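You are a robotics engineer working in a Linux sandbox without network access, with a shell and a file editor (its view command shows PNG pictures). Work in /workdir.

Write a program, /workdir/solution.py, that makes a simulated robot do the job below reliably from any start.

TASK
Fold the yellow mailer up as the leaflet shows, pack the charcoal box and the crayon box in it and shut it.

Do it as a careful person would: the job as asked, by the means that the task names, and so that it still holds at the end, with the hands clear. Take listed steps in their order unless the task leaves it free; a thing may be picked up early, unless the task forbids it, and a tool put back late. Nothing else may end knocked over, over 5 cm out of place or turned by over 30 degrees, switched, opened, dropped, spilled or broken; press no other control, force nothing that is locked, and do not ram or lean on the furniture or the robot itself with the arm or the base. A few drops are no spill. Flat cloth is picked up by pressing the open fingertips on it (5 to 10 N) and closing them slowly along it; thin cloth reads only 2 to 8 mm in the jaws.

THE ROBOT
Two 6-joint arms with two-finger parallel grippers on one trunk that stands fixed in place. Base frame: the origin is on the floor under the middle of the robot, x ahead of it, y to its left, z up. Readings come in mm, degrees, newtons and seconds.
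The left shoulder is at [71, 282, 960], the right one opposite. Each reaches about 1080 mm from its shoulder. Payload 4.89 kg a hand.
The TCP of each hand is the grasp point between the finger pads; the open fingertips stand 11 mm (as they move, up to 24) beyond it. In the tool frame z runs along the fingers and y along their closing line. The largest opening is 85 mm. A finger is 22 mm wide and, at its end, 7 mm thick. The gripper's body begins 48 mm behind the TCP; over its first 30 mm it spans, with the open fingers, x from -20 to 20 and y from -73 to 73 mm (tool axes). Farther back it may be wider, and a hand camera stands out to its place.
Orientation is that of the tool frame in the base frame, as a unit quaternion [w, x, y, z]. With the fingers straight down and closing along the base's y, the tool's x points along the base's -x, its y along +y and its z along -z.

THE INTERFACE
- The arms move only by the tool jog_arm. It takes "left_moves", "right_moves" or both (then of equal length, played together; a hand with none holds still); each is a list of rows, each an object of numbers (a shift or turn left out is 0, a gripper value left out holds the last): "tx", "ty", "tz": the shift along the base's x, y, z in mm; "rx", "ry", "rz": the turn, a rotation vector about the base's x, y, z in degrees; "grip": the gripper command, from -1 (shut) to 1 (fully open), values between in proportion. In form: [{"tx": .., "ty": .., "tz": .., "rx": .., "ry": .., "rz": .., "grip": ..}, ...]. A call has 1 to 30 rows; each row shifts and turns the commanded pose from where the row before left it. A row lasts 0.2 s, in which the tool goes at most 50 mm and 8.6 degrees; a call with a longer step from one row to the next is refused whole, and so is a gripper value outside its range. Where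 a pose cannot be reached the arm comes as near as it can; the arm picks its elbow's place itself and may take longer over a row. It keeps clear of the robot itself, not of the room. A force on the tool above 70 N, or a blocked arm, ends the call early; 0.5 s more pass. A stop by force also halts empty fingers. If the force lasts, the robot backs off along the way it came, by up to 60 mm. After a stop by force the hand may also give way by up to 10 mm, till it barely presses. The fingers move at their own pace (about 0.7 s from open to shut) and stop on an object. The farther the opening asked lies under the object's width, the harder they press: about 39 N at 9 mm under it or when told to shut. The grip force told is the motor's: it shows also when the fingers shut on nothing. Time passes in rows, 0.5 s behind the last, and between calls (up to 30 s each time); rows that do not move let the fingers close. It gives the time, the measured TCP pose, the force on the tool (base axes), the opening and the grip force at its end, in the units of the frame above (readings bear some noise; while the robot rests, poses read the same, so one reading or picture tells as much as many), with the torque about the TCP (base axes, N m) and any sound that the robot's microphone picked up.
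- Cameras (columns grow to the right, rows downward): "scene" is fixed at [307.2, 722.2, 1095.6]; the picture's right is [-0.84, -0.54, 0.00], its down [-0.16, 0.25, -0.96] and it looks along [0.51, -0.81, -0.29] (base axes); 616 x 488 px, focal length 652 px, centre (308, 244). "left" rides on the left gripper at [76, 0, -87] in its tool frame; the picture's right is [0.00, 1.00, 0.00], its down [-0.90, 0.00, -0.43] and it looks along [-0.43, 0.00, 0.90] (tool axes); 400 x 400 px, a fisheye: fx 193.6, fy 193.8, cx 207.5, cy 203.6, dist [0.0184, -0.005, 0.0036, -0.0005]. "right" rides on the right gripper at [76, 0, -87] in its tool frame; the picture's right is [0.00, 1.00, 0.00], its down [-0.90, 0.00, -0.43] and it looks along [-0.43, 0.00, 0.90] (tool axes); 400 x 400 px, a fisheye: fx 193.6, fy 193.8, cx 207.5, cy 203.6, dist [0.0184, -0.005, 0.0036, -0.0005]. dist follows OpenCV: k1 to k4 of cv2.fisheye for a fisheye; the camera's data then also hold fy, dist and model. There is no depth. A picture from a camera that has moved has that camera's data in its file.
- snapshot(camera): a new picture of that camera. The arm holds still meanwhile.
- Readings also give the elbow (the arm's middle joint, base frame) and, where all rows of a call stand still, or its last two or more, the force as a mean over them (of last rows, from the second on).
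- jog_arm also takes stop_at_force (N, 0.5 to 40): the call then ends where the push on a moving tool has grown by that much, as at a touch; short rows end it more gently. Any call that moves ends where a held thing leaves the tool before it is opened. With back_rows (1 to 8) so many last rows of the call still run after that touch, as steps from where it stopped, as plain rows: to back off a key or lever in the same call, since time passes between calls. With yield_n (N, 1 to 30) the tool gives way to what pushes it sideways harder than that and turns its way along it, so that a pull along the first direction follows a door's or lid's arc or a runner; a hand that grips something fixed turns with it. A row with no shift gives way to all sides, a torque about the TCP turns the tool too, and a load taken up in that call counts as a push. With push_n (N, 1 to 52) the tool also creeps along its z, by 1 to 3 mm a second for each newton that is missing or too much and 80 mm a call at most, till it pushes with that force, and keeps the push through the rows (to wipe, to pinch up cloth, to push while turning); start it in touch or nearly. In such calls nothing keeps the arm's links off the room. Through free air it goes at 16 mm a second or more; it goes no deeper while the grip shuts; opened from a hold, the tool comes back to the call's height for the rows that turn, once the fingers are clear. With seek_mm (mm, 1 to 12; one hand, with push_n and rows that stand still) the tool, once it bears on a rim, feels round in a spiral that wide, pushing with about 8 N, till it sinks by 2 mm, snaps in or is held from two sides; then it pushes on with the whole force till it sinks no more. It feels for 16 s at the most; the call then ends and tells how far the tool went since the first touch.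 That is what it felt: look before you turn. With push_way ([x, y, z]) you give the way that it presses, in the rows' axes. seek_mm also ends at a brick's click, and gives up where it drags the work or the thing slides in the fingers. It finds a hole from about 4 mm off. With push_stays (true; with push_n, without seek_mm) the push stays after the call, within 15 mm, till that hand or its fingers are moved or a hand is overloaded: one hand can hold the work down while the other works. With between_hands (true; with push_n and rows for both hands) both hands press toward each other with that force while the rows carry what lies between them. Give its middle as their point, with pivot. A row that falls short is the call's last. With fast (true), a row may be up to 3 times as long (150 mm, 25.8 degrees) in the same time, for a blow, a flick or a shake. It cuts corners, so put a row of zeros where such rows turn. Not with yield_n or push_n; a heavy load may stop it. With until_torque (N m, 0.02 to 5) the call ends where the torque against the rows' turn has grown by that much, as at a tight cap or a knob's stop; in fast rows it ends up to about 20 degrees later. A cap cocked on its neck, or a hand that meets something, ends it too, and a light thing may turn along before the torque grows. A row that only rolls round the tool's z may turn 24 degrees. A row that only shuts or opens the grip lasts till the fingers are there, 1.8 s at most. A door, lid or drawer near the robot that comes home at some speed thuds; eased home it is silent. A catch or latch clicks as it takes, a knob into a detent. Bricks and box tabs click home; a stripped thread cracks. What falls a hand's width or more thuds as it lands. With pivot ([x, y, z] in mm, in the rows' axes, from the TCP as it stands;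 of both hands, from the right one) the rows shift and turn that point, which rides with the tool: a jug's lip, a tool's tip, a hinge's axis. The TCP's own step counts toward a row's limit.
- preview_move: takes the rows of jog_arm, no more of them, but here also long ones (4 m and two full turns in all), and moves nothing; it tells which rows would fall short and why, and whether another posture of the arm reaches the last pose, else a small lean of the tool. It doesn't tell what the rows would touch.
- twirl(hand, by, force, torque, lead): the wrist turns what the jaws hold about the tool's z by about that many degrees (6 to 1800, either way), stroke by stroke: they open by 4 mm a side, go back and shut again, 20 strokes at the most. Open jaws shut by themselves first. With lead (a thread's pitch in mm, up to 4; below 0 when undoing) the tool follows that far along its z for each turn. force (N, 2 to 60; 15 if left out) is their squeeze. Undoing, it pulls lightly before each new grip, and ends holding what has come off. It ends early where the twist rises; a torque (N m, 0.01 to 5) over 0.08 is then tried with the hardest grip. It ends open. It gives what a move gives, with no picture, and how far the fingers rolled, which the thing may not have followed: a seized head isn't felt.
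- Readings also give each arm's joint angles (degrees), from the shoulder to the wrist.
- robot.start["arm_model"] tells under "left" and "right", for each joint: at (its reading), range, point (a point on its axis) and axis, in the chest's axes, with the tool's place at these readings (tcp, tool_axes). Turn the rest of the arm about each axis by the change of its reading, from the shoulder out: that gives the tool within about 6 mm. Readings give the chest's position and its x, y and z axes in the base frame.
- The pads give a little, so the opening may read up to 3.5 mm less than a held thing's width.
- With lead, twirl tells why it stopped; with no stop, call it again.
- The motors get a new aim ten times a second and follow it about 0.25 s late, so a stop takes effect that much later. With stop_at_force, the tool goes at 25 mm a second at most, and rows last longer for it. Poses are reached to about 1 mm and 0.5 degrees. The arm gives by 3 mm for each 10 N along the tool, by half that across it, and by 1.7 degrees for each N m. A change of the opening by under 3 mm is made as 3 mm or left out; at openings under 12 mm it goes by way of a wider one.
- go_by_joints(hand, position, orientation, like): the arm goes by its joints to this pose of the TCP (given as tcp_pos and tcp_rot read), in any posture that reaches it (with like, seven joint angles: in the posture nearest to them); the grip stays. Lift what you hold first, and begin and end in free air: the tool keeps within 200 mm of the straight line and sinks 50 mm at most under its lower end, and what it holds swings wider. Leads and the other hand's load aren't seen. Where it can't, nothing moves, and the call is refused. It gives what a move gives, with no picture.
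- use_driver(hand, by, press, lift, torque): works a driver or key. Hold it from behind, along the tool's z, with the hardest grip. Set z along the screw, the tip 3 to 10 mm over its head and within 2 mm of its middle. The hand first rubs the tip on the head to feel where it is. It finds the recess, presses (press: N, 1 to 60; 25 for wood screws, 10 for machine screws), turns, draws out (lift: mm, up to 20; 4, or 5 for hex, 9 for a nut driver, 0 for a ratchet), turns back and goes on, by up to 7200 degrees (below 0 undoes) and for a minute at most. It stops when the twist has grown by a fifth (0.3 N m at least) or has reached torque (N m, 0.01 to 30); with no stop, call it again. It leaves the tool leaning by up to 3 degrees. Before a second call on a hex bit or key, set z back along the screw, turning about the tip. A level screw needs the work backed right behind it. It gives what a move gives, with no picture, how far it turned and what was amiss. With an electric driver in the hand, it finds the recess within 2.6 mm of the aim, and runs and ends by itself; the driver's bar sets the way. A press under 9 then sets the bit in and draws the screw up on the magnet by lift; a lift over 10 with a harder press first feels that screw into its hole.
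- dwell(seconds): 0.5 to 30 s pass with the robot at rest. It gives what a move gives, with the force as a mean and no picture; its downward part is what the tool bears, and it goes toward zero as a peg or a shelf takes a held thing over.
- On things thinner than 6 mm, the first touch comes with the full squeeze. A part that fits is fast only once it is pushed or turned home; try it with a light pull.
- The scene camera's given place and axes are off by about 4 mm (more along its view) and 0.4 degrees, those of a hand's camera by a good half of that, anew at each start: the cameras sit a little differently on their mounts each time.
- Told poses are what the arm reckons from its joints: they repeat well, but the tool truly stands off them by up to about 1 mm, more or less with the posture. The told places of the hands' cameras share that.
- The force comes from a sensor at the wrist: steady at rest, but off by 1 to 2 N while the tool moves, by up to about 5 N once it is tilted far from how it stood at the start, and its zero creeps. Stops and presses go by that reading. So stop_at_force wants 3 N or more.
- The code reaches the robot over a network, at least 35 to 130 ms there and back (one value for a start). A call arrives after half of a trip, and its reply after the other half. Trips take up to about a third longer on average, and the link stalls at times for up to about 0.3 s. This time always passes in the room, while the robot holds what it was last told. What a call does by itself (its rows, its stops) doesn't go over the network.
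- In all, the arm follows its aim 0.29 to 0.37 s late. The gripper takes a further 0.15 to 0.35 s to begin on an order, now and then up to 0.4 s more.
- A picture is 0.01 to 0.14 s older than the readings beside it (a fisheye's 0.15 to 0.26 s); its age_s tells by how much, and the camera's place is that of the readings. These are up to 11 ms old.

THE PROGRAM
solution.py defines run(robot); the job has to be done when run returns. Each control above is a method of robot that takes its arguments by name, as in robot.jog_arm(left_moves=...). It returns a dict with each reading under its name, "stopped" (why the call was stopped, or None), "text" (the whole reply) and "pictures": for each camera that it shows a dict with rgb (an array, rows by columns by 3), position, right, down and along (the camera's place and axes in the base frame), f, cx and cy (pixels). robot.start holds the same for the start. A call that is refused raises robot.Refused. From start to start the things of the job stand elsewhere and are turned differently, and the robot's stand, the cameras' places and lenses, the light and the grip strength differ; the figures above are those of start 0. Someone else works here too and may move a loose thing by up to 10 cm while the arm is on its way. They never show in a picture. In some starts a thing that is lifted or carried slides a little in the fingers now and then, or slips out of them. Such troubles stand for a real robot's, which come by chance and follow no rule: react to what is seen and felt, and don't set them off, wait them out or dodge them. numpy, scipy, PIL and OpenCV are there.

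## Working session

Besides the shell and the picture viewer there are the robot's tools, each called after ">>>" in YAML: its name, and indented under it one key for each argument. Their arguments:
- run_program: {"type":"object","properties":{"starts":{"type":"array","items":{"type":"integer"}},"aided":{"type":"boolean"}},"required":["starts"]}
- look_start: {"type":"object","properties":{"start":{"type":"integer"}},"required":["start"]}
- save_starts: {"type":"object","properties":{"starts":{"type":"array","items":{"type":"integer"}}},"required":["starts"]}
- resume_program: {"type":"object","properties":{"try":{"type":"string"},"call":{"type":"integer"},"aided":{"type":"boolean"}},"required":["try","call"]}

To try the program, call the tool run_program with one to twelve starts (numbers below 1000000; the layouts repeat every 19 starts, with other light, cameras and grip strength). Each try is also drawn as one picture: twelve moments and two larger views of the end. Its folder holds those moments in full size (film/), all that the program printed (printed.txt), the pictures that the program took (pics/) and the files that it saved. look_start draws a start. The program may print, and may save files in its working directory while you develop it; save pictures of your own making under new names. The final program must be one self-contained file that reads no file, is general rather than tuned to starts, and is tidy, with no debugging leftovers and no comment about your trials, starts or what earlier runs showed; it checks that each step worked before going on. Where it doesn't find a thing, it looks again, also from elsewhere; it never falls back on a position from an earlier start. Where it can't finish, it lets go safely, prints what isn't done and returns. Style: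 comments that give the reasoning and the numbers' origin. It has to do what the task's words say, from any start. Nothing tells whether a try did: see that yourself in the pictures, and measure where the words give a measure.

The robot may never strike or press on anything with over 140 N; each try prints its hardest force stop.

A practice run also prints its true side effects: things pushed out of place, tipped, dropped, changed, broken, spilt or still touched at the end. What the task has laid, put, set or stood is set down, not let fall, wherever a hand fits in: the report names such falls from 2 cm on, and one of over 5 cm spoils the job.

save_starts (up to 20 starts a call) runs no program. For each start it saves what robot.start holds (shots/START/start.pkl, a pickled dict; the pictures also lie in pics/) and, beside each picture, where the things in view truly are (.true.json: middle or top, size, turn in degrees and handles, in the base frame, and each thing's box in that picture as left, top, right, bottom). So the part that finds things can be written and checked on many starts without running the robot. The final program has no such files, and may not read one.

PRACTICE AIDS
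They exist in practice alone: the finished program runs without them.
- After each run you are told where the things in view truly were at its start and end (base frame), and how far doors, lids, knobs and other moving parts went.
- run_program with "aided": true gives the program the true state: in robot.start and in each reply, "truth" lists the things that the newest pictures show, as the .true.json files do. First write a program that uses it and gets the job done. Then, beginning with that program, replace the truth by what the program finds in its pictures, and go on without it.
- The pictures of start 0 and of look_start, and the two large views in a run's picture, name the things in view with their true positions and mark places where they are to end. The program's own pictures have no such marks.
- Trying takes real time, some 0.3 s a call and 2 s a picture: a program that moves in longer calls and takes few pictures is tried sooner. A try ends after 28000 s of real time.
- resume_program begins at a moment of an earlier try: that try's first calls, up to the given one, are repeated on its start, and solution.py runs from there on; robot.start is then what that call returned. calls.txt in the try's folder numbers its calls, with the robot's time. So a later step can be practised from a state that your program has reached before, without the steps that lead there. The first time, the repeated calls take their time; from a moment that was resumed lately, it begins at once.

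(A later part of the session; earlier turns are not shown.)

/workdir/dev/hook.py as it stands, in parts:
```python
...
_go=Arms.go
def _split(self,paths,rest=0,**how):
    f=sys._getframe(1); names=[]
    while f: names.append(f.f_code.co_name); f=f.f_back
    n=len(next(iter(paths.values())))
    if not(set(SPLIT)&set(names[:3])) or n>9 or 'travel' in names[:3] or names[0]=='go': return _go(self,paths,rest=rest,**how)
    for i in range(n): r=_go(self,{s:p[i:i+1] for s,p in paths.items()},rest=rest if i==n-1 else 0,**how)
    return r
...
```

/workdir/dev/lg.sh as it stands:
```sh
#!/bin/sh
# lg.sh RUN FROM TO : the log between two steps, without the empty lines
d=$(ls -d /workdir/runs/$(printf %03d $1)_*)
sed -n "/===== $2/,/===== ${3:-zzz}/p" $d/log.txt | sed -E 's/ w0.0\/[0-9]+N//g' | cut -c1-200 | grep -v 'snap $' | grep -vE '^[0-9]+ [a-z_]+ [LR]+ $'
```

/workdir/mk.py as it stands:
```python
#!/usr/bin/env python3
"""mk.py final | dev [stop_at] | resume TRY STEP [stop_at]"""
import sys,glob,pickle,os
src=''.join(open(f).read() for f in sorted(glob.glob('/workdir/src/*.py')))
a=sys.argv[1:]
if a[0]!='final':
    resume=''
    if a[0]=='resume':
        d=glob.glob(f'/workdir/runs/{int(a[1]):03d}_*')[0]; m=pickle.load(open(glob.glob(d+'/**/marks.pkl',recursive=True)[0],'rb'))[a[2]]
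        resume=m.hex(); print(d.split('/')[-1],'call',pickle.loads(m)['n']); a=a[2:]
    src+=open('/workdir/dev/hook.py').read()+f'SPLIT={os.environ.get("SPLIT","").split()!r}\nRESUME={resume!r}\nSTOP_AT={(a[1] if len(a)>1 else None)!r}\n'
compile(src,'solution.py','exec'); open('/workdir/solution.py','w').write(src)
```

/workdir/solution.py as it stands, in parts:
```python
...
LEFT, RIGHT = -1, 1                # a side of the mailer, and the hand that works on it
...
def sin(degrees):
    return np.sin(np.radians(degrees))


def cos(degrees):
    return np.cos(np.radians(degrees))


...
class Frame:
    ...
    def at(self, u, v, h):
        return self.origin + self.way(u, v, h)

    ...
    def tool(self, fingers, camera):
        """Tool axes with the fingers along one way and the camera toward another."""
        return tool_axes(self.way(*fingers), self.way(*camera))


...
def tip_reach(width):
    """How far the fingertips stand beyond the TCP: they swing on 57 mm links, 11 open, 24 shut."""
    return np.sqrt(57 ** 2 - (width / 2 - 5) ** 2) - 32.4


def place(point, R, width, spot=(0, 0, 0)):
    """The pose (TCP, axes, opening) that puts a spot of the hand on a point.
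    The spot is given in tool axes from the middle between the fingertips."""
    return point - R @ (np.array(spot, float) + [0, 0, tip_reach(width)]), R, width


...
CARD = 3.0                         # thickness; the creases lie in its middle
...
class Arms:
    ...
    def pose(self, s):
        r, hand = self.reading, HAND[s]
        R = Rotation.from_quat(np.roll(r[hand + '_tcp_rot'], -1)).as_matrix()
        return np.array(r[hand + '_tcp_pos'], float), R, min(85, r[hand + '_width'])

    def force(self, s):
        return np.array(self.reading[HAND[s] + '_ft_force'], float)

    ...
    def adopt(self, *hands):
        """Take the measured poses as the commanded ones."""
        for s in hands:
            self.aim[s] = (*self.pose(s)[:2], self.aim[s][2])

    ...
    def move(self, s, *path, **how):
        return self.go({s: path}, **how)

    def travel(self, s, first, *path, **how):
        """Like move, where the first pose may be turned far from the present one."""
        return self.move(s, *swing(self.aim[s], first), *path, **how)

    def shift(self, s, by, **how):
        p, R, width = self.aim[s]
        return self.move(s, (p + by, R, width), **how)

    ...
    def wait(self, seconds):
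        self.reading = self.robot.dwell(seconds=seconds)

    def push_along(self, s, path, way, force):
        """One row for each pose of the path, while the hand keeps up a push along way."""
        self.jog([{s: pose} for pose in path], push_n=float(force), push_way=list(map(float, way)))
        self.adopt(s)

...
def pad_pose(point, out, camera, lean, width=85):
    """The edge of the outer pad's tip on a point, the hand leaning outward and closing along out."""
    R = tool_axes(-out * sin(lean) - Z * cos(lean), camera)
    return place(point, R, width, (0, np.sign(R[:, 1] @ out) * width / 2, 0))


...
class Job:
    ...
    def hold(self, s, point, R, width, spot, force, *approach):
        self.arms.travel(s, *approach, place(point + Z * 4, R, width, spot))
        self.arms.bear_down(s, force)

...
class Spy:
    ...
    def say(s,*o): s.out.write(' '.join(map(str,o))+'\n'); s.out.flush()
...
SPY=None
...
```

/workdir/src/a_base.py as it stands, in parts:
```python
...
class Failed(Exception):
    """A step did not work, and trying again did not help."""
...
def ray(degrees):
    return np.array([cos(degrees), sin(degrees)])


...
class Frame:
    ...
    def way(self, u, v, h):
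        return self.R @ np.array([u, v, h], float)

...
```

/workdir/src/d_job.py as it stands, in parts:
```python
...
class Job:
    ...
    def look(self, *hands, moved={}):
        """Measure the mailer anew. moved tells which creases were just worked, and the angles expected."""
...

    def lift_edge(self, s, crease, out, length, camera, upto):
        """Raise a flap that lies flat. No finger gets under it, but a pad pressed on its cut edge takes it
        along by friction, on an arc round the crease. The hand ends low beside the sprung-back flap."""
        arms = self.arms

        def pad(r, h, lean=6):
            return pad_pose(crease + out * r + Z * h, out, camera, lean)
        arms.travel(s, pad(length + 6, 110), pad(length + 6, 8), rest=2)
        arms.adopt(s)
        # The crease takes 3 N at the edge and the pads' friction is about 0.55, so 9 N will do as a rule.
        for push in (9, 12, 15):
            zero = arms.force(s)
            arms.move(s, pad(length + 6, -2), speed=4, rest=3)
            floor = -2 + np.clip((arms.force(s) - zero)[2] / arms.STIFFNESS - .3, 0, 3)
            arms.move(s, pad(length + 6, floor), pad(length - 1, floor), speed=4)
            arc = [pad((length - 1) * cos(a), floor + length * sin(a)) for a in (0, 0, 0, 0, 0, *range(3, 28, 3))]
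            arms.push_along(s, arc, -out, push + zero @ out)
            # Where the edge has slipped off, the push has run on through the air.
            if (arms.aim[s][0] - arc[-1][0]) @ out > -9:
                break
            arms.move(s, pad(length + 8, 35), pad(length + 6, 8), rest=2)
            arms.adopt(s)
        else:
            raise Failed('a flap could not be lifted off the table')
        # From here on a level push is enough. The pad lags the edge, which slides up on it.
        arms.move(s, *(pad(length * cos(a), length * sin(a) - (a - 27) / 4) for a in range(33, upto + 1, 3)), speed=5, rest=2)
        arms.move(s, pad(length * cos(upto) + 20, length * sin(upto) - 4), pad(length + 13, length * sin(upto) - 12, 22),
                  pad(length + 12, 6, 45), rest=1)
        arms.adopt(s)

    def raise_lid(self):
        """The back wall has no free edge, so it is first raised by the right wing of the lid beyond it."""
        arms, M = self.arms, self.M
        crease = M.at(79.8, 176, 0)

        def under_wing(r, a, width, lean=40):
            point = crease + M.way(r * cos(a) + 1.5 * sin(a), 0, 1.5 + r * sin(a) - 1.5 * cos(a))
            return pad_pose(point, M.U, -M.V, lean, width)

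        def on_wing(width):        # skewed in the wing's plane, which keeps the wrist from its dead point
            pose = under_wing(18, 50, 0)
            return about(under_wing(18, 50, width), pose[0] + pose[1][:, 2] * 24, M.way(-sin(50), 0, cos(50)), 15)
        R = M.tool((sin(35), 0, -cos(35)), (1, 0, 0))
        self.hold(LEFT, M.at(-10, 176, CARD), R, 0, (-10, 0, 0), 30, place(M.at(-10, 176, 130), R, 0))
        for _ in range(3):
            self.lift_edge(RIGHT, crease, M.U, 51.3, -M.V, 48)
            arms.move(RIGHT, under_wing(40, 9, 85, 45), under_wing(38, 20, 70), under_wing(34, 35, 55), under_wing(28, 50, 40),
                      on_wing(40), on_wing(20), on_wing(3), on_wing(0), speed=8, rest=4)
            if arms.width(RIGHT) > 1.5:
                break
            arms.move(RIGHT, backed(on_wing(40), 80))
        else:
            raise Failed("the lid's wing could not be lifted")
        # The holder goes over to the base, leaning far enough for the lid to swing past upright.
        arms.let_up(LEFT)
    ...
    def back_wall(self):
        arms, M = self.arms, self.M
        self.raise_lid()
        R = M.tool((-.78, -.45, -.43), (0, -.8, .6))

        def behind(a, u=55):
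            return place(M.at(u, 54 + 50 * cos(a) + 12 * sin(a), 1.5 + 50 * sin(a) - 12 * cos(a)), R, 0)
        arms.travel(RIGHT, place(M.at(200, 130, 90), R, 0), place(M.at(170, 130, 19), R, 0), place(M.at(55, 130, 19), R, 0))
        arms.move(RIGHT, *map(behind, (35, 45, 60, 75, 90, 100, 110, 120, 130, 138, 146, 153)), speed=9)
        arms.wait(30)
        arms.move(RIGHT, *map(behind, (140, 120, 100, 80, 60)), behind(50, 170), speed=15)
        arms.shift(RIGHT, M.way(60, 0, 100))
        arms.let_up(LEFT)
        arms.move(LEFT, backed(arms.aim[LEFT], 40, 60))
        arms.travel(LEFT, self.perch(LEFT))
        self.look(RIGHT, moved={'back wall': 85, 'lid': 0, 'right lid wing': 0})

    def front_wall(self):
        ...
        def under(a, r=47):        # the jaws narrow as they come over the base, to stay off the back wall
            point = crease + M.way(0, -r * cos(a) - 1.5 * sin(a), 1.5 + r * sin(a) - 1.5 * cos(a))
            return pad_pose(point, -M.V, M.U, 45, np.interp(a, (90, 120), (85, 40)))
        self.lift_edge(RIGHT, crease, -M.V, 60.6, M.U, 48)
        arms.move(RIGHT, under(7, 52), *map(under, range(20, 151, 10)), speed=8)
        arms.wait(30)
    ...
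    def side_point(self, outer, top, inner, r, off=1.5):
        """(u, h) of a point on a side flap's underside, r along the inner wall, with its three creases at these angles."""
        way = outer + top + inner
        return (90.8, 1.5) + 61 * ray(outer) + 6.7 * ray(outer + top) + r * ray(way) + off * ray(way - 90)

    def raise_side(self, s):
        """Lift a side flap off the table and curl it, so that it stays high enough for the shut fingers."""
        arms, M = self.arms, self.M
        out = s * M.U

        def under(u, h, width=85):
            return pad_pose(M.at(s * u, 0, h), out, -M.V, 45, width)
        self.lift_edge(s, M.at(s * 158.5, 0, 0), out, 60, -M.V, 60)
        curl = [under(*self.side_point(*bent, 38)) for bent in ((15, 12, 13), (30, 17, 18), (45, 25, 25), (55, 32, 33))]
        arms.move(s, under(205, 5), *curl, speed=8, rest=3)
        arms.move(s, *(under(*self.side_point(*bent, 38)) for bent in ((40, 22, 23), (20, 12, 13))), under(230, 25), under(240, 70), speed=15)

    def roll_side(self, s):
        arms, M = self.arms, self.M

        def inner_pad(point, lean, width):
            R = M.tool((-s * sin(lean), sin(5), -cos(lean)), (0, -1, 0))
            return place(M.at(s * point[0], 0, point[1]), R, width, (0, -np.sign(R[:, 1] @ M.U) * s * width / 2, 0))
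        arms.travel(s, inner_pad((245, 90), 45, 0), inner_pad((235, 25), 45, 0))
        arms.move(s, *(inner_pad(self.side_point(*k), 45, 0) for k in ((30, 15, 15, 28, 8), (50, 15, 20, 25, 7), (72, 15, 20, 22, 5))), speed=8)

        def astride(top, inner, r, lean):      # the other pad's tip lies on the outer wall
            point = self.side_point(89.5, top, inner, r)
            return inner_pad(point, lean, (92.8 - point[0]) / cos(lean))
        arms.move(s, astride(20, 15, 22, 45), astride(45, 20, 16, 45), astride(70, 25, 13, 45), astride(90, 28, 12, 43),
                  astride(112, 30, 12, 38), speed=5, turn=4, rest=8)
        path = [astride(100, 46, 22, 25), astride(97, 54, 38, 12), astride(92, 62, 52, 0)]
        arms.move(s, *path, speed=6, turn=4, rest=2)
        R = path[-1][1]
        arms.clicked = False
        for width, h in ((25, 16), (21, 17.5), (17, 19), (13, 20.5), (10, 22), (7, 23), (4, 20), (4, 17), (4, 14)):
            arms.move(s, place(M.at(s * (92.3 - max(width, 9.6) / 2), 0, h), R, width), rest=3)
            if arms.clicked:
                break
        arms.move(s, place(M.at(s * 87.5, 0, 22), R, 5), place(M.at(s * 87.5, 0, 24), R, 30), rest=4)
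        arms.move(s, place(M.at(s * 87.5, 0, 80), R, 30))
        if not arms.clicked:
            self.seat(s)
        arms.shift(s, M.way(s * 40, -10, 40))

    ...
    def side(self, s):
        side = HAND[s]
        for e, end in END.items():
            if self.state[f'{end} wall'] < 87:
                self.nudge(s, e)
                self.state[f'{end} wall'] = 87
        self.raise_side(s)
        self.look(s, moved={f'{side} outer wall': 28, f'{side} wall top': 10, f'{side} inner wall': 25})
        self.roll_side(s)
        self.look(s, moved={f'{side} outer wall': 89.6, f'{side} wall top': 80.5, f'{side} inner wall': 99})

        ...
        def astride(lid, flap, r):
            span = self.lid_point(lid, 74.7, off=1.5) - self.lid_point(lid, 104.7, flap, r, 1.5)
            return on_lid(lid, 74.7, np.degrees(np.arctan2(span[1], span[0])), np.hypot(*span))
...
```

```bash
cd /workdir && dev/lg.sh 30 back_wall second_side
```

```text
===== back_wall 63
64 hold L @=645,5,-89 B=0 F=0 Lbe=0 Lfe=0 Li=0 Lo=0 Lt=0 Lw=0 Rbe=0 Rfe=0 Ri=0 Ro=0 Rt=0 Rw=0 ch=691,387,748,-1 cr=688,-379,748,0 lid=0 tuck=0
65 hold L l1,-8,30 @=646,5,-89
66 lift_edge R l1,-7,30 
67 lift_edge R l1,-7,30 r1,-1,6 
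68 lift_edge R l1,-8,30 r2,0,3 
69 lift_edge R l1,-7,30 r5,0,0 Rw=25
70 lift_edge R l1,-7,30 r9,-1,5 Rw=43
71 lift_edge R l0,-7,31 Rw=18
72 raise_lid R w3.3/17N l1,-7,30 r-2,3,3 Rw=49
73 raise_lid L r0,0,5 @=646,4,-89
74 raise_lid L r0,0,5 
75 hold L r0,0,5 
76 hold L l-3,-1,33 r-1,2,5 
77 raise_lid R w3.3/17N l-3,-1,34 r-3,5,2 B=85 Rw=50 lid=3
78 raise_lid R w3.3/17N l-4,-1,34 r6,5,4 Rw=-19
79 raise_lid R w3.3/17N l-4,-1,34 r2,5,5 Rw=1 lid=4
80 raise_lid R l-3,-1,34 r0,4,1 B=78 Rw=6
81 raise_lid R l-3,-1,33 B=40 Rw=3
82 back_wall R l-3,-1,33 @=647,4,-89
83 back_wall R l-5,0,32 lid=0
84 back_wall R l-5,-1,31 r0,14,8 @=646,4,-89 B=140 Rbe=-10 Rw=4 lid=-4
85 back_wall dwel l-3,-2,31 r2,11,10 B=141 Rbe=-11
86 back_wall R l-2,-1,32 r2,3,2 @=646,3,-89 B=82 Lbe=-1 Rbe=-1 lid=0
87 back_wall R l-3,-2,32 
88 back_wall L r3,2,1 
90 back_wall L r2,3,1 
   FIT mailer 0.94 647.0,3.2,270.5 err 1.0,0.2,-0.5 B=81(-2) lid=2(+2) Rw=4(+0)
===== front_wall 94
96 hold L l-2,-5,30 
97 lift_edge R l-2,-5,29 
98 lift_edge R l-2,-4,29 r-1,-1,6 
99 lift_edge R l-2,-4,29 r-1,-4,3 
100 lift_edge R l-2,-2,29 @=648,3,-89
101 lift_edge R l-1,-2,29 
102 lift_edge R l-1,-2,30 r-3,2,1 
103 front_wall R l-1,-2,29 r-3,1,1 
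104 front_wall dwel l-1,-1,30 r-4,1,1 Rw=3
105 front_wall R l-1,-1,29 r-3,2,0 
106 front_wall R l-1,-2,29 r-3,1,-1 
107 look R l-1,-1,29 
109 look R l-1,-1,29 
   FIT mailer 0.96 648.4,3.3,271.0 err 0.4,0.3,0.0 F=-3(-3) B=81(-1) lid=1(+1) Rw=3(-0)
===== first_ears 110
111 sweep R l-1,-1,29 
112 sweep R l-1,-1,29 
113 sweep dwel l-1,-1,29 
114 sweep R l-1,-1,29 
115 sweep R l0,-1,30 
116 sweep R l-1,-1,29 B=77 Rbe=150
117 sweep dwel l0,-1,29 
118 sweep R l-1,-1,29 Rbe=87
119 look R l0,0,30 
121 look R l0,-1,29 
   FIT mailer 0.96 648.5,3.5,271.0 err 0.5,0.5,0.0 F=-3(-3) B=76(-0) lid=-1(-0) Rfe=-3(-3) Rbe=111(+24) Rw=2(-1)
123 leave L @=647,3,-89 B=76
   FIT mailer 0.94 647.8,2.4,271.2 err 0.8,-0.6,0.2 F=-1(-1) B=76(-1) lid=0(+1) Rfe=-1(-1) Rw=2(-2)
===== second_ears 129
131 hold R r1,-6,26 
132 sweep L r2,-6,26 
133 sweep L l3,2,3 r1,-6,26 
134 sweep dwel l2,2,3 r1,-6,26 
135 sweep L l3,1,2 r1,-6,26 
136 sweep L l3,1,2 r0,-5,26 
137 sweep L r1,-6,26 Lbe=154
138 sweep dwel r0,-5,25 
139 sweep L r1,-5,26 Lbe=90
140 look L r1,-5,26 @=648,3,-89
142 look L r1,-5,26 
   FIT mailer 0.98 648.2,2.6,271.3 err 0.2,-0.4,0.3 F=-1(-1) B=74(-1) lid=2(+2) Lfe=-0(-0) Lbe=63(-26) Rfe=-1(-1)
===== first_side 143
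144 nudge L r0,-4,26 
145 nudge L r0,-4,26 
146 nudge L r1,-4,26 
147 nudge L l4,3,3 r-1,-4,25 
148 nudge L l5,3,3 r-1,-4,26 B=90
149 nudge L l4,2,3 r-2,-4,25 B=82
150 lift_edge L r-1,-4,25 
151 lift_edge L l-1,0,7 r-1,-3,25 
152 lift_edge L l-2,1,3 r-1,-4,25 
153 lift_edge L l-6,1,1 r0,-4,25 Li=11 Lo=2 Lt=11
154 lift_edge L l-12,-4,15 r0,-3,25 Li=56 Lo=0 Lt=1
155 lift_edge L r1,-2,25 Li=25
156 raise_side L l0,2,4 r0,-2,25 Li=59 Lo=53 Lt=13
157 raise_side L l3,1,1 r0,-2,25 Li=29 Lo=24 Lt=1
158 look L r0,-2,25 
160 look L r0,-2,25 
   FIT mailer 0.65 650.1,2.2,271.7 err 2.1,-0.8,0.7 B=82(-0) lid=1(+1) Lfe=4(+4) Lo=20(-3) Lt=10(+9) Li=26(-4)
162 roll_side L r0,-2,25 
163 roll_side L r0,-2,25 Li=31 Lo=32 Lt=2
164 roll_side L r0,-2,25 Li=35 Lo=50 Lt=4
165 roll_side L r0,-2,25 Li=42 Lo=69 Lt=6
166 roll_side L l1,2,5 r0,-2,25 Lo=88
167 roll_side L w29.3/2N l1,3,6 r0,-2,25 Li=58 Lo=90 Lt=11
168 roll_side L w29.3/2N l1,3,7 r0,-2,25 Lbe=95 Li=88 Lo=91 Lt=12
169 roll_side L l1,2,7 r0,-1,25 Lbe=99 Li=109 Lt=13
170 roll_side L w22.4/3N l1,3,2 r0,-2,25 B=83 Lbe=90 Li=137 Lo=90 Lt=5
171 roll_side L w24.9/3N r0,-2,25 Li=138 Lt=6
172 roll_side L w28.8/3N l-2,0,5 r0,-1,25 Li=137 Lt=10 Ltab=56.0,16.1
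173 roll_side L w33.7/3N l-2,0,4 r0,-1,25 Li=136 Lt=14 Ltab=58.0,14.6
174 roll_side L w26.8/4N r0,-1,25 Li=132 Lt=27 Ltab=64.6,10.2
175 roll_side L w23.1/5N l-3,1,-1 r0,-2,25 Li=130 Lt=32 Ltab=68.0,8.5
176 roll_side L w18.7/5N l-2,0,-5 r0,-2,25 B=84 Li=127 Lt=40 Ltab=72.4,6.6
177 roll_side L w14.7/5N l-3,-1,-6 r0,-2,25 Li=124 Lt=48 Ltab=77.3,5.0
178 roll_side L w12.1/5N l-3,0,-7 r0,-2,25 Li=123 Lt=53 Ltab=80.4,4.2
179 roll_side L w9.7/8N l-6,1,-6 r1,-1,26 Li=122 Lt=57 Ltab=83.9,3.6
180 roll_side L w9.2/12N l-6,-1,-1 r0,-1,25 Li=121 Lt=58 Ltab=84.5,3.5
181 roll_side L w9.2/12N l-7,-3,6 r0,-1,25 Ltab=84.4,3.5
182 roll_side L w9.2/12N l-7,-4,12 r0,0,24 Li=120 Lt=59 Ltab=84.5,3.4
183 roll_side L w9.2/11N l-5,0,-5 r1,-1,25 
184 roll_side L r0,-1,25 Lbe=89 Li=116 Lo=89 Lt=47 Ltab=67.3,7.7
185 roll_side L r0,-1,24 B=83 Lbe=88 Li=81 Lo=52 Lt=33
186 seat L r0,-1,25 
187 seat L r0,-1,25 Li=84 Lo=51
188 seat L l0,-2,7 r0,-1,24 Li=86
189 seat L l1,-3,14 r0,0,24 
190 seat L l1,-4,18 r0,0,24 Lbe=90 Lo=52
191 seat L l2,-6,24 r1,1,24 B=84 Lbe=93 Lo=53
192 seat L l2,-6,28 r0,1,24 Li=87
193 seat L l3,-7,34 r0,0,26 B=85 Lbe=95 Li=88 Lt=32
194 seat L l1,-8,41 r0,0,26 Lbe=96 Li=89 Lo=54 Lt=31
195 seat L r0,-2,25 B=83 Lbe=90 Li=81 Lo=51
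196 roll_side L r0,-2,26 
197 look L r0,-2,25 
199 look L r0,-2,25 
   FIT mailer 0.34 651.2,1.4,272.3 err 3.2,-1.6,1.3 B=81(-1) lid=2(+2) Lfe=-2(-2) Lo=67(+16) Lt=102(+71) Li=104(+22)
201 leave R B=82
   FIT mailer 0.61 649.6,3.7,270.7 err 1.6,0.7,-0.3 F=92(+92) B=82(-0) lid=0(+1) Lfe=4(+4) Rw=2(-1)
===== second_side 207
```

```bash
cd /workdir && cat > dev/x1.py <<'E'
def experiment(self):
    arms, M = self.arms, self.M
    R = M.tool((sin(30) * cos(14), sin(14), -cos(30) * cos(14)), (0, -1, 0))
    self.hold(LEFT, M.at(-25, 25, CARD), R, 0, (0, -6 * np.sign(R[2, 1]), 0), 30, place(M.at(-40, -10, 110), R, 0), place(M.at(-25, 20, 40), R, 0))
    crease=M.at(40,-54,0); out=-M.V; s=RIGHT; length=60.6
    def tell(what):
        p,R,w=arms.pose(s); q=p+R[:,2]*tip_reach(85)+R[:,1]*np.sign(R[:,1]@out)*42.5-crease
        f=arms.force(s)-zero
        SPY.say('  >>',what,'r %.1f h %.1f w %.1f H %.1f V %.1f F %.1f'%(q@out,q[2],arms.width(s),f@out,f[2],SPY.T['front wall']['now']))
    for lean,push,width in ((6,9,85),(6,14,85),(2,9,85),(2,14,85),(2,19,85),(6,19,85),(2,14,70)):
        def pad(r,h): return pad_pose(crease + out * r + Z * h, out, M.U, lean, width)
        arms.travel(s, pad(length + 8, 30), pad(length + 6, 8), rest=2); arms.adopt(s)
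        zero = arms.force(s)
        arms.move(s, pad(length + 6, -2), speed=4, rest=3); tell(('down',lean,push,width,zero))
        floor = -2 + np.clip((arms.force(s) - zero)[2] / arms.STIFFNESS - .3, 0, 3)
        arms.move(s, pad(length + 6, floor), pad(length - 1, floor), speed=4, rest=2); tell('in')
        arms.push_along(s,[arms.aim[s]]*10,-out,push+zero@out); tell('pushed')
        arms.wait(.5); tell('after')
        for i in range(2):
            arms.shift(s,Z*6,speed=3,rest=2); tell('up')
        arms.shift(s,out*12,speed=6)
Job.front_wall=experiment; experiment.__name__='front_wall'
E
./mk.py resume 30 front_wall first_ears; cat dev/x1.py >> solution.py
```

```text
030_start1 call 94
```

>>> resume_program:
  try: "030_start1"
  call: 94
  aided: true

```text
start 1: the program ran to its end; ended at 336 s after 56 calls; force stops 0; side effects: kit box is still touched; kit box front is still touched; picture: runs/031_start1/film.png
truly, at the start (base frame, mm): yellow mailer middle [630.0, 72.0, 741.0], turned -80.0 degrees; charcoal box middle [792.0, 329.0, 748.0], turned 64.0 degrees; yellow mailer inside top [634.0, 73.0, 743.0], turned -80.0 degrees; crayon box middle [685.0, -235.0, 748.0], turned 79.0 degrees; yellow mailer right inner wall middle [662.0, -114.0, 741.0], turned to 0.0 degrees (shut 90.0, open 0.0); yellow mailer right wall top middle [657.0, -81.0, 741.0], turned to 0.0 degrees (shut 90.0, open 0.0); yellow mailer right outer wall middle [651.0, -48.0, 741.0], turned to -0.0 degrees (shut 90.0, open 0.0); yellow mailer right front ear middle [567.0, -52.0, 741.0], turned to -0.0 degrees (shut 90.0, open 0.0); yellow mailer right back ear middle [731.0, -24.0, 741.0], turned to 0.0 degrees (shut 90.0, open 0.0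); yellow mailer left inner wall middle [599.0, 258.0, 741.0], turned to 0.0 degrees (shut 90.0, open 0.0); yellow mailer right lid wing middle [813.0, 0.0, 741.0], turned to 0.0 degrees (shut 90.0, open 0.0); yellow mailer left wall top middle [604.0, 225.0, 741.0], turned to 0.0 degrees (shut 90.0, open 0.0); yellow mailer front wall middle [548.0, 58.0, 741.0], turned to 0.0 degrees (shut 90.0, open 0.0); yellow mailer back wall middle [714.0, 86.0, 741.0], turned to -0.0 degrees (shut 90.0, open 0.0); yellow mailer left outer wall middle [610.0, 192.0, 741.0], turned to -0.0 degrees (shut 90.0, open 0.0); yellow mailer left front ear middle [530.0, 167.0, 741.0], turned to -0.0 degrees (shut 90.0, open 0.0)
truly, at the end (base frame, mm): yellow mailer middle [655.0, 3.0, 741.0], turned -87.0 degrees; charcoal box middle [691.0, 387.0, 748.0], turned -1.0 degrees; yellow mailer inside top [659.0, 4.0, 743.0], turned -87.0 degrees; crayon box middle [688.0, -379.0, 748.0], turned 0.0 degrees; yellow mailer front wall middle [571.0, -2.0, 743.0], turned to 3.5 degrees (shut 90.0, open 0.0); yellow mailer back wall middle [714.0, 7.0, 772.0], turned to 80.8 degrees (shut 90.0, open 0.0); yellow mailer right front ear middle [579.0, -113.0, 743.0], turned to 0.0 degrees (shut 90.0, open 0.0); yellow mailer left back ear middle [708.0, 118.0, 770.0], turned to -0.8 degrees (shut 90.0, open 0.0); yellow mailer left outer wall middle [648.0, 125.0, 742.0], turned to 0.1 degrees (shut 90.0, open 0.0); yellow mailer lid middle [728.0, 8.0, 853.0], turned to -0.3 degrees (shut 90.0, open 0.0); yellow mailer right outer wall middle [663.0, -118.0, 742.0], turned to 0.1 degrees (shut 90.0, open 0.0); yellow mailer left wall top middle [646.0, 159.0, 742.0], turned to -0.0 degrees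 (shut 90.0, open 0.0); yellow mailer left lid wing middle [722.0, 110.0, 854.0], turned to 0.1 degrees (shut 90.0, open 0.0); yellow mailer left front ear middle [566.0, 109.0, 743.0], turned to 0.0 degrees (shut 90.0, open 0.0); yellow mailer right wall top middle [665.0, -152.0, 742.0], turned to -0.1 degrees (shut 90.0, open 0.0); yellow mailer right back ear middle [721.0, -104.0, 770.0], turned to -0.8 degrees (shut 90.0, open 0.0)
truly, parts that move: yellow mailer right inner wall turns from 90 (shut) to 0 (open) degrees: 0 at the start, 0 to 0.1 on the way, 0.1 at the end; yellow mailer right wall top turns from 90 (shut) to 0 (open) degrees: 0 at the start, -0.1 to 0 on the way, -0.1 at the end; yellow mailer right outer wall turns from 90 (shut) to 0 (open) degrees: -0 at the start, -0 to 0.1 on the way, 0.1 at the end; yellow mailer right front ear turns from 90 (shut) to 0 (open) degrees: -0 at the start, -0 to -0 on the way, 0 at the end; yellow mailer right back ear turns from 90 (shut) to 0 (open) degrees: 0 at the start, -10.6 to 0 on the way, -0.8 at the end; yellow mailer left inner wall turns from 90 (shut) to 0 (open) degrees: 0 at the start, 0 to 0 on the way, 0 at the end; yellow mailer right lid wing turns from 90 (shut) to 0 (open) degrees: 0 at the start, -19.1 to 50.2 on the way, 3.5 at the end; yellow mailer left wall top turns from 90 (shut) to 0 (open) degrees: 0 at the start, 0 to 0 on the way, -0 at the end
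^^^^^^^^
  File "solution.py", line 1202, in _split
    if not(set(SPLIT)&set(names[:3])) or n>9 or 'travel' in names[:3] or names[0]=='go': return _go(self,paths,rest=rest,**how)
                                                                                                ~~~^^^^^^^^^^^^^^^^^^^^^^^^^^^^
  File "solution.py", line 475, in go
    return self.go({s: [step[s] for step in left] for s in paths}, 48, 8.4, touch=touch)
           ~~~~~~~^^^^^^^^^^^^^^^^^^^^^^^^^^^^^^^^^^^^^^^^^^^^^^^^^^^^^^^^^^^^^^^^^^^^^^
TypeError: _split() takes from 2 to 3 positional arguments but 4 were given

calls 150 real 195s front_wall
```

```bash
cd /workdir && grep '>>\|Error\|STOP' runs/031_start1/log.txt | cut -c1-150
```

```text
  >> ('down', 6, 9, 85, array([0.8, 0.5, 1.3])) r 66.9 h 0.5 w 85.6 H 2.0 V 5.6 F 0.3
  >> in r 60.7 h 0.7 w 85.6 H 6.4 V 0.7 F 0.3
  >> pushed r 60.4 h 0.6 w 85.6 H 8.5 V 2.1 F 0.3
  >> after r 60.3 h 0.6 w 85.6 H 8.6 V 1.9 F 0.3
  >> up r 59.4 h 5.0 w 85.1 H 7.0 V -2.1 F 4.3
  >> up r 57.8 h 11.6 w 85.1 H 0.8 V -1.0 F 0.4
  >> ('down', 6, 14, 85, array([-1. ,  0.2,  1.5])) r 67.2 h 0.2 w 85.6 H 0.7 V 7.1 F 0.4
  >> in r 60.2 h 0.7 w 85.1 H -0.0 V 1.5 F 0.4
  >> pushed r 57.0 h 0.7 w 85.6 H 9.9 V 2.2 F 0.2
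  >> after r 57.0 h 0.7 w 85.6 H 9.7 V 2.0 F 0.2
  >> up r 56.6 h 4.5 w 85.6 H 8.8 V -1.5 F 3.7
  >> up r 56.0 h 9.7 w 85.6 H 6.8 V -2.2 F 8.9
  >> ('down', 2, 9, 85, array([ 1. , -0.5,  1.3])) r 66.4 h 0.4 w 85.6 H 3.1 V 6.1 F 0.0
  >> in r 59.0 h 0.2 w 85.1 H 2.0 V 1.4 F 0.0
  >> pushed r 57.0 h 0.4 w 85.6 H 9.8 V 0.9 F 0.0
  >> after r 57.0 h 0.4 w 85.6 H 9.5 V 1.1 F 0.0
  >> up r 56.8 h 4.8 w 85.1 H 6.7 V -1.6 F 4.3
  >> up r 54.7 h 12.3 w 85.1 H 1.2 V -1.2 F 0.0
  >> ('down', 2, 14, 85, array([ 0.5, -1.1,  1. ])) r 66.0 h 0.4 w 85.1 H 0.8 V 5.1 F 0.0
  >> in r 59.6 h 0.2 w 85.1 H 2.2 V 1.2 F 0.0
  >> pushed r 56.9 h 0.2 w 85.6 H 14.1 V 3.8 F -0.0
  >> after r 56.9 h 0.2 w 85.6 H 13.5 V 4.1 F -0.0
  >> up r 55.8 h 4.6 w 85.6 H 11.6 V -1.3 F 3.9
  >> up r 55.2 h 10.5 w 85.6 H 8.5 V -2.3 F 9.4
  >> ('down', 2, 19, 85, array([0.3, 0. , 0.8])) r 66.3 h 0.4 w 85.1 H -0.5 V 3.2 F 0.0
  >> in r 59.9 h 0.3 w 85.1 H 1.3 V 2.5 F 0.0
  >> pushed r 53.1 h 0.4 w 85.6 H 18.0 V 6.1 F 0.0
  >> after r 53.1 h 0.4 w 85.6 H 18.4 V 6.1 F 0.0
  >> up r 52.1 h 4.1 w 85.6 H 13.0 V -0.8 F 3.6
  >> up r 51.5 h 9.5 w 85.6 H 12.9 V -1.3 F 8.7
  >> ('down', 6, 19, 85, array([0.3, 0.1, 0.6])) r 67.0 h 0.4 w 85.6 H 2.2 V 7.7 F 0.0
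  >> in r 59.6 h 1.1 w 85.1 H 0.4 V -0.7 F 0.0
  >> pushed r 49.7 h 0.8 w 85.6 H 18.5 V 3.8 F -0.0
  >> after r 49.7 h 0.8 w 85.6 H 18.0 V 3.3 F -0.0
  >> up r 49.5 h 5.5 w 85.6 H 14.6 V -1.0 F 4.4
  >> up r 48.6 h 10.9 w 85.6 H 13.2 V -0.2 F 9.7
  >> ('down', 2, 14, 70, array([ 0.3, -0.3,  1.2])) r 74.3 h 5.3 w 70.8 H -0.5 V 4.7 F 0.0
  >> in r 68.1 h 5.4 w 70.4 H 1.3 V 0.2 F 0.0
  >> pushed r 56.8 h 5.5 w 72.8 H 13.2 V 2.1 F 0.4
  >> after r 56.7 h 5.5 w 72.8 H 13.1 V 1.9 F 0.4
150 experiment R l-3,7,29 r0,-3,0 F=4 STOP stopped in row 4 (right hand): the held thing left the tool; the commanded pose is now the
TypeError: _split() takes from 2 to 3 positional arguments but 4 were given
```

```bash
cd /workdir
python3 - <<'E'
p='src/d_job.py'; s=open(p).read()
a=s.index("    def lift_edge("); b=s.index("    def raise_lid(")
s=s[:a]+'''    def lift_edge(self, s, crease, out, length, camera, push, arcs):
        """Raise a flap that lies flat. No finger gets under it, but a pad pressed on its cut edge takes it
        along by friction. From 15 degrees on it follows arcs: (centre's distance behind the crease, degrees).
        Then the pad lets go, and the flap keeps about 0.4 of its angle."""
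        arms = self.arms

        def pad(r, h):
            return pad_pose(crease + out * r + Z * h, out, camera, 5)
        arms.travel(s, pad(length + 6, 110), pad(length + 6, 8), rest=2)
        for more in (1, 1.25, 1.5):
            arms.adopt(s)
            zero = arms.force(s)
            # The edge is only 3 mm high, so the table's true height is felt first.
            arms.move(s, pad(length + 6, -2), speed=4, rest=3)
            floor = -2 + np.clip((arms.force(s) - zero)[2] / arms.STIFFNESS - .3, 0, 3)
            arms.move(s, pad(length + 6, floor), pad(length - 2, floor), speed=4)
            angles = (0, 0, 0, 0, 0, 0, 2, 4, 6, 9, 12, 15)
            arms.push_along(s, [pad((length - 2) * cos(a), floor + length * sin(a)) for a in angles], -out,
                            push * more + zero @ out)
            if (arms.force(s) - zero) @ out > 3:
                break
            arms.move(s, pad(length + 8, 35), pad(length + 6, 8), rest=2)
        else:
            raise Failed('a flap could not be lifted off the table')
        off = arms.aim[s][0] - pad(0, 0)[0]
        tip, path = complex(off @ out, off[2]), []
        for behind, by in arcs:
            for _ in range(by // 3):       # 0.15 mm closer each time, as the arm is softer downward
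                tip = (tip + behind) * complex(*ray(3)) * (1 - .15 / abs(tip + behind)) - behind
                path.append(pad(tip.real, tip.imag))
        arms.move(s, *path, speed=7, rest=2)
        arms.shift(s, out * 20 + Z * 6, rest=1)
        arms.adopt(s)

    def scoop_pose(self, crease, out, camera, r, a, width=85, lean=45):
        """The outer pad's tip against a flap's underside, r from its crease, when it stands at a degrees."""
        return pad_pose(crease + out * (r * cos(a) + 1.5 * sin(a)) + Z * (1.5 + r * sin(a) - 1.5 * cos(a)), out, camera, lean, width)

'''+s[b:]
s=s.replace('''            point = crease + M.way(r * cos(a) + 1.5 * sin(a), 0, 1.5 + r * sin(a) - 1.5 * cos(a))
            return pad_pose(point, M.U, -M.V, lean, width)
''','''            return self.scoop_pose(crease, M.U, -M.V, r, a, width, lean)
''')
s=s.replace('''self.lift_edge(RIGHT, crease, M.U, 51.3, -M.V, 48)
''','''self.lift_edge(RIGHT, crease, M.U, 51.3, -M.V, 10, [(0, 30)])
            arms.move(RIGHT, under_wing(72, 25, 85, 22), under_wing(64, 5.5, 85, 45))
''')
s=s.replace('''            point = crease + M.way(0, -r * cos(a) - 1.5 * sin(a), 1.5 + r * sin(a) - 1.5 * cos(a))
            return pad_pose(point, -M.V, M.U, 45, np.interp(a, (90, 120), (85, 40)))
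        self.lift_edge(RIGHT, crease, -M.V, 60.6, M.U, 48)
''','''            return self.scoop_pose(crease, -M.V, M.U, r, a, np.interp(a, (90, 120), (85, 40)))
        self.lift_edge(RIGHT, crease, -M.V, 60.6, M.U, 14, [(0, 30)])
        arms.move(RIGHT, self.scoop_pose(crease, -M.V, M.U, 80, 25, 85, 22), under(4.5, 73))
''')
s=s.replace("arms.wait(30)","arms.wait(7)")
a=s.index("    def raise_side("); b=s.index("    def roll_side(")
s=s[:a]+s[b:]
s=s.replace('''        self.raise_side(s)
        self.look(s, moved={f'{side} outer wall': 28, f'{side} wall top': 10, f'{side} inner wall': 25})''','''        self.lift_edge(s, self.M.at(s * 158.5, 0, 0), s * self.M.U, 60, -self.M.V, 9, [(0, 9), (67.7, 45)])
        self.look(s, moved={f'{side} outer wall': 20, f'{side} wall top': 0, f'{side} inner wall': 0})''')
a=s.index("        arms.travel(s, inner_pad((245, 90)"); b=s.index("        def astride(top")
s=s[:a]+'''        arms.travel(s, inner_pad((245, 90), 45, 0), inner_pad((235, 14), 45, 0))
        arms.move(s, inner_pad((200, 15), 45, 0),
                  *(inner_pad(self.side_point(outer, 4, 4, r, 7), 45, 0) for outer, r in ((30, 28), (52, 22), (74, 16))), speed=9)

'''+s[b:]
s=s.replace('''astride(20, 15, 22, 45), astride(45, 20, 16, 45), astride(70, 25, 13, 45), astride(90, 28, 12, 43),
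                  astride(112, 30, 12, 38)''','''astride(15, 10, 13, 45), astride(45, 12, 10, 45), astride(70, 14, 9, 45), astride(95, 18, 9, 43),
                  astride(120, 22, 9, 38)''')
open(p,'w').write(s)
p='dev/hook.py'; s=open(p).read()
s=s.replace("def _split(self,paths,rest=0,**how):","def _split(self,paths,speed=40,turn=8,rest=0,**how):\n    how.update(speed=speed,turn=turn)")
open(p,'w').write(s)
E
SPLIT=roll_side ./mk.py resume 30 front_wall second_side
```

```text
030_start1 call 94
```

>>> resume_program:
  try: "030_start1"
  call: 94
  aided: true

```text
start 1: the program ran to its end; ended at 516 s after 113 calls; force stops 0; side effects: none; picture: runs/032_start1/film.png
truly, at the start (base frame, mm): yellow mailer middle [630.0, 72.0, 741.0], turned -80.0 degrees; charcoal box middle [792.0, 329.0, 748.0], turned 64.0 degrees; yellow mailer inside top [634.0, 73.0, 743.0], turned -80.0 degrees; crayon box middle [685.0, -235.0, 748.0], turned 79.0 degrees; yellow mailer right inner wall middle [662.0, -114.0, 741.0], turned to 0.0 degrees (shut 90.0, open 0.0); yellow mailer right wall top middle [657.0, -81.0, 741.0], turned to 0.0 degrees (shut 90.0, open 0.0); yellow mailer right outer wall middle [651.0, -48.0, 741.0], turned to -0.0 degrees (shut 90.0, open 0.0); yellow mailer right front ear middle [567.0, -52.0, 741.0], turned to -0.0 degrees (shut 90.0, open 0.0); yellow mailer right back ear middle [731.0, -24.0, 741.0], turned to 0.0 degrees (shut 90.0, open 0.0); yellow mailer left inner wall middle [599.0, 258.0, 741.0], turned to 0.0 degrees (shut 90.0, open 0.0); yellow mailer right lid wing middle [813.0, 0.0, 741.0], turned to 0.0 degrees (shut 90.0, open 0.0); yellow mailer left wall top middle [604.0, 225.0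, 741.0], turned to 0.0 degrees (shut 90.0, open 0.0); yellow mailer front wall middle [548.0, 58.0, 741.0], turned to 0.0 degrees (shut 90.0, open 0.0); yellow mailer back wall middle [714.0, 86.0, 741.0], turned to -0.0 degrees (shut 90.0, open 0.0); yellow mailer left outer wall middle [610.0, 192.0, 741.0], turned to -0.0 degrees (shut 90.0, open 0.0); yellow mailer left front ear middle [530.0, 167.0, 741.0], turned to -0.0 degrees (shut 90.0, open 0.0)
truly, at the end (base frame, mm): yellow mailer middle [649.0, 4.0, 741.0], turned -88.0 degrees; charcoal box middle [691.0, 387.0, 748.0], turned -1.0 degrees; yellow mailer inside top [653.0, 4.0, 743.0], turned -88.0 degrees; crayon box middle [688.0, -379.0, 748.0], turned 0.0 degrees; yellow mailer right lid wing middle [727.0, -96.0, 854.0], turned to 3.4 degrees (shut 90.0, open 0.0); yellow mailer left lid wing middle [721.0, 108.0, 853.0], turned to 0.1 degrees (shut 90.0, open 0.0); yellow mailer left inner wall middle [642.0, 192.0, 743.0], turned to -1.6 degrees (shut 90.0, open 0.0); yellow mailer right front ear middle [617.0, -86.0, 774.0], turned to 86.9 degrees (shut 90.0, open 0.0); yellow mailer left front ear middle [610.0, 90.0, 774.0], turned to 88.9 degrees (shut 90.0, open 0.0); yellow mailer right inner wall middle [656.0, -185.0, 742.0], turned to 0.1 degrees (shut 90.0, open 0.0); yellow mailer left wall top middle [643.0, 159.0, 742.0], turned to 2.9 degrees (shut 90.0, open 0.0); yellow mailer right wall top middle [655.0, -152.0, 742.0], turned to -0.1 degrees (shut 90.0, open 0.0); yellow mailer right back ear middle [688.0, -83.0, 775.0], turned to 88.2 degrees (shut 90.0, open 0.0); yellow mailer left back ear middle [682.0, 92.0, 775.0], turned to 90.5 degrees (shut 90.0, open 0.0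); yellow mailer left outer wall middle [645.0, 125.0, 742.0], turned to 0.2 degrees (shut 90.0, open 0.0); yellow mailer right outer wall middle [653.0, -118.0, 742.0], turned to 0.0 degrees (shut 90.0, open 0.0)
truly, parts that move: yellow mailer right inner wall turns from 90 (shut) to 0 (open) degrees: 0 at the start, 0 to 0.1 on the way, 0.1 at the end; yellow mailer right wall top turns from 90 (shut) to 0 (open) degrees: 0 at the start, -0.1 to 0 on the way, -0.1 at the end; yellow mailer right outer wall turns from 90 (shut) to 0 (open) degrees: -0 at the start, -0 to 0.1 on the way, 0 at the end; yellow mailer right front ear turns from 90 (shut) to 0 (open) degrees: -0 at the start, -9.7 to 150.4 on the way, 86.9 at the end; yellow mailer right back ear turns from 90 (shut) to 0 (open) degrees: 0 at the start, -0.8 to 152.2 on the way, 88.2 at the end; yellow mailer left inner wall turns from 90 (shut) to 0 (open) degrees: 0 at the start, -1.6 to 6.5 on the way, -1.6 at the end; yellow mailer right lid wing turns from 90 (shut) to 0 (open) degrees: 0 at the start, 0 to 3.5 on the way, 3.4 at the end; yellow mailer left wall top turns from 90 (shut) to 0 (open) degrees: 0 at the start, -0.1 to 6.5 on the way, 2.9 at the end
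calls 207 real 475s second_side
```

```bash
cd /workdir && dev/lg.sh 32 front_wall second_side | grep -v ' sweep [LR] [lr][-0-9,]* $'
```

```text
===== front_wall 94
95 hold L @=646,3,-89 B=82 F=0 Lbe=-1 Lfe=0 Li=0 Lo=0 Lt=0 Lw=0 Rbe=-1 Rfe=0 Ri=0 Ro=0 Rt=0 Rw=4 ch=691,387,748,-1 cr=688,-379,748,0 lid=0
96 hold L l-1,-5,30 
97 lift_edge R l-1,-4,30 
98 lift_edge R l-1,-4,29 r-1,-1,6 
99 lift_edge R l-1,-4,29 r1,-7,3 
100 lift_edge R l-2,2,29 r2,-12,1 @=650,4,-88 B=81 F=12
101 lift_edge R l-2,4,29 r6,-14,7 F=42
102 lift_edge R l-2,3,29 F=16
103 front_wall R l-2,3,29 r-3,1,1 
104 front_wall R w42.0/2N l-2,3,29 r-3,-6,5 F=139 Lfe=-7 Rfe=-7
105 front_wall dwel l-2,3,29 r-2,-5,5 @=650,3,-88 F=140 Lfe=-10 Rfe=-10
106 front_wall R l-2,3,29 r-3,2,1 F=82 Lfe=-1 Rfe=-1
107 front_wall R l-2,3,29 
108 look R l-2,3,29 
110 look R l-1,2,30 
   FIT mailer 0.95 652.3,3.9,271.3 err 2.3,0.9,-0.7 F=81(-1) B=81(-1) lid=1(+1) Rw=3(-1)
===== first_ears 111
113 sweep R l-1,3,29 F=78 Rfe=150
114 sweep dwel l-2,3,30 
115 sweep R l-1,3,29 Rfe=87
116 sweep R l-1,2,29 Rw=3
117 sweep R l-1,3,29 B=75 Rbe=152
118 sweep dwel l-1,2,30 
119 sweep R l-1,3,29 Rbe=88
120 look R l-1,2,30 
122 look R l-1,2,29 
   FIT mailer 0.95 652.1,3.9,271.3 err 2.1,0.9,-0.7 F=77(-1) B=76(+1) lid=-1(-1) Rfe=61(-26) Rbe=135(+47) Rw=2(-1)
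124 leave L @=648,3,-88
   FIT mailer 0.89 649.5,2.7,272.0 err 1.5,-0.3,-0.0 F=78(-0) B=75(-0) lid=0(+0) Rw=2(-1)
===== second_ears 130
132 hold R r3,-4,24 @=649,3,-88
134 sweep L l2,3,2 r3,-4,23 Lfe=154
135 sweep dwel l2,3,2 r2,-4,24 
136 sweep L l3,2,2 r3,-4,23 Lfe=89
138 sweep L r3,-5,26 B=74 Lbe=156
139 sweep dwel l0,0,3 r3,-4,26 @=649,4,-88
140 sweep L r3,-4,26 Lbe=91
141 look L r2,-4,26 
143 look L r3,-4,26 
   FIT mailer 0.89 651.8,2.9,272.7 err 2.8,-1.1,0.7 F=77(-0) B=75(+0) lid=0(+0) Lfe=44(-46) Lbe=64(-27)
===== first_side 144
145 nudge L r2,-4,26 
146 nudge L r2,-4,26 F=92
147 nudge L r3,-4,26 F=82
148 nudge L l4,3,3 r2,-4,26 
149 nudge L l5,3,3 r2,-4,26 B=88
150 nudge L l5,3,3 r2,-4,25 B=83
151 lift_edge L r2,-4,25 B=82
152 lift_edge L l-1,1,6 r2,-4,25 
153 lift_edge L l-4,1,2 r2,-4,25 
154 lift_edge L l-6,0,0 r3,-4,25 Li=6 Lt=6
155 lift_edge L r2,-4,25 Lt=3
156 lift_edge L r1,-3,25 Li=-2
157 look L r1,-2,25 
159 look L r1,-3,25 
   FIT mailer 0.90 650.7,3.0,272.3 err 1.7,-1.0,0.3 F=82(-1) B=82(-1) lid=1(+2) Lo=-0(-0) Lt=5(+2) Li=-2(-1)
161 roll_side L r1,-3,26 
162 roll_side L r1,-3,25 
163 roll_side L r1,-3,25 
164 roll_side L r0,-3,25 
165 roll_side L r1,-2,25 
166 roll_side L r1,-2,25 
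167 roll_side L r1,-3,25 
168 roll_side L r1,-2,25 
169 roll_side L r1,-2,25 
170 roll_side L r1,-3,25 
171 roll_side L r1,-2,25 
172 roll_side L r1,-2,25 
173 roll_side L r1,-2,25 
174 roll_side L r1,-2,25 
175 roll_side L r1,-2,25 
176 roll_side L r1,-2,25 
177 roll_side L r1,-2,25 
178 roll_side L r1,-3,25 
179 roll_side L r1,-2,25 
180 roll_side L r1,-2,25 Lfe=91
181 roll_side L w3.3/3N r1,-2,25 B=83 Lbe=92 Lfe=92
182 roll_side L w3.3/2N r1,-2,25 B=86 F=83
183 roll_side L r1,-2,25 B=80 F=81 Lbe=91 Lfe=91
184 roll_side L r1,-2,25 Lfe=89
185 roll_side L r1,-2,25 
186 seat L r1,-2,25 
187 seat L r1,-2,25 
188 seat L r1,-2,25 
189 seat L r1,-2,25 
190 seat L r1,-2,25 
191 seat L r1,-2,25 
192 seat L r0,-2,25 
193 seat L r1,-2,25 
194 seat L r1,-2,25 F=80
195 seat L r1,-2,25 B=79 Lbe=90
196 roll_side L r1,-2,25 
197 look L r1,-2,25 
199 look L r0,-2,25 
   FIT mailer 0.69 649.6,4.9,271.9 err 0.6,0.9,-0.1 F=80(-0) B=79(-0) lid=1(+1) Lo=4(+4) Lt=295(+292) Li=64(+66)
   FIT mailer 0.79 651.8,4.3,271.2 err 2.8,0.3,-0.8 F=78(-2) B=81(+1) lid=-1(-1) Lo=4(+4) Rw=0(-3)
===== second_side 207
```

```bash
cd /workdir && python3 - <<'E'
p='src/d_job.py'; s=open(p).read()
s=s.replace('''    def lift_edge(self, s, crease, out, length, camera, push, arcs):
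        """Raise a flap that lies flat. No finger gets under it, but a pad pressed on its cut edge takes it
        along by friction. From 15 degrees on it follows arcs: (centre's distance behind the crease, degrees).
        Then the pad lets go, and the flap keeps about 0.4 of its angle."""''','''    def lift_edge(self, s, crease, out, length, camera, push):
        """Raise a flap that lies flat. No finger gets under it, but a pad pressed on its cut edge takes it
        along by friction, to 48 degrees. It springs back to about 15, and the pad's tip ends low before it."""''')
a=s.index("        off = arms.aim[s][0] - pad(0, 0)[0]"); b=s.index("    def scoop_pose(")
s=s[:a]+'''        # The arm is softer downward than sideways, so the arc narrows to keep up the push.
        off = arms.aim[s][0] - pad(0, 0)[0]
        r, first = np.hypot(off @ out, off[2]), np.degrees(np.arctan2(off[2], off @ out))
        arms.move(s, *(pad(*(r - (a - first) / 20) * ray(a)) for a in np.linspace(first, 48, 12)), speed=7, rest=2)
        arms.shift(s, out * 20 + Z * 6, rest=1)
        arms.adopt(s)
        arms.move(s, self.scoop_pose(crease, out, camera, length + 20, 24, lean=22),
                  pad_pose(crease + out * (length + 12) + Z * 5.5, out, camera, 45))

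'''+s[b:]
s=s.replace('''-M.V, 10, [(0, 30)])
            arms.move(RIGHT, under_wing(72, 25, 85, 22), under_wing(64, 5.5, 85, 45))
''','''-M.V, 10)
''')
s=s.replace('''M.U, 14, [(0, 30)])
        arms.move(RIGHT, self.scoop_pose(crease, -M.V, M.U, 80, 25, 85, 22), under(4.5, 73))
''','''M.U, 14)
''')
s=s.replace('''    def roll_side(self, s):''','''    def raise_side(self, s):
        """Lift a side flap off the table, till it stays high enough for the shut fingers to get under it."""
        arms, M = self.arms, self.M
        out = s * M.U

        def under(u, h):
            return pad_pose(M.at(s * u, 0, h), out, -M.V, 45)
        self.lift_edge(s, M.at(s * 151.8, 0, 0), out, 66.7, -M.V, 10)
        curl = [under(*self.side_point(outer, 18, 5, 36)) for outer in (10, 25, 40, 52, 64)]
        arms.move(s, under(205, 5), *curl, speed=8, rest=3)
        arms.move(s, *curl[3:0:-1], under(235, 25), under(245, 70), speed=15)

    def roll_side(self, s):''')
s=s.replace('''        self.lift_edge(s, self.M.at(s * 158.5, 0, 0), s * self.M.U, 60, -self.M.V, 9, [(0, 9), (67.7, 45)])
        self.look(s, moved={f'{side} outer wall': 20, f'{side} wall top': 0, f'{side} inner wall': 0})''','''        self.raise_side(s)
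        self.look(s, moved={f'{side} outer wall': 28, f'{side} wall top': 10, f'{side} inner wall': 0})''')
s=s.replace("self.side_point(outer, 4, 4, r, 7)","self.side_point(outer, 12, 4, r, 7)").replace("astride(15, 10, 13, 45)","astride(22, 10, 13, 45)")
open(p,'w').write(s)
E
SPLIT=roll_side ./mk.py resume 32 first_side pack_both
```

```text
032_start1 call 144
```

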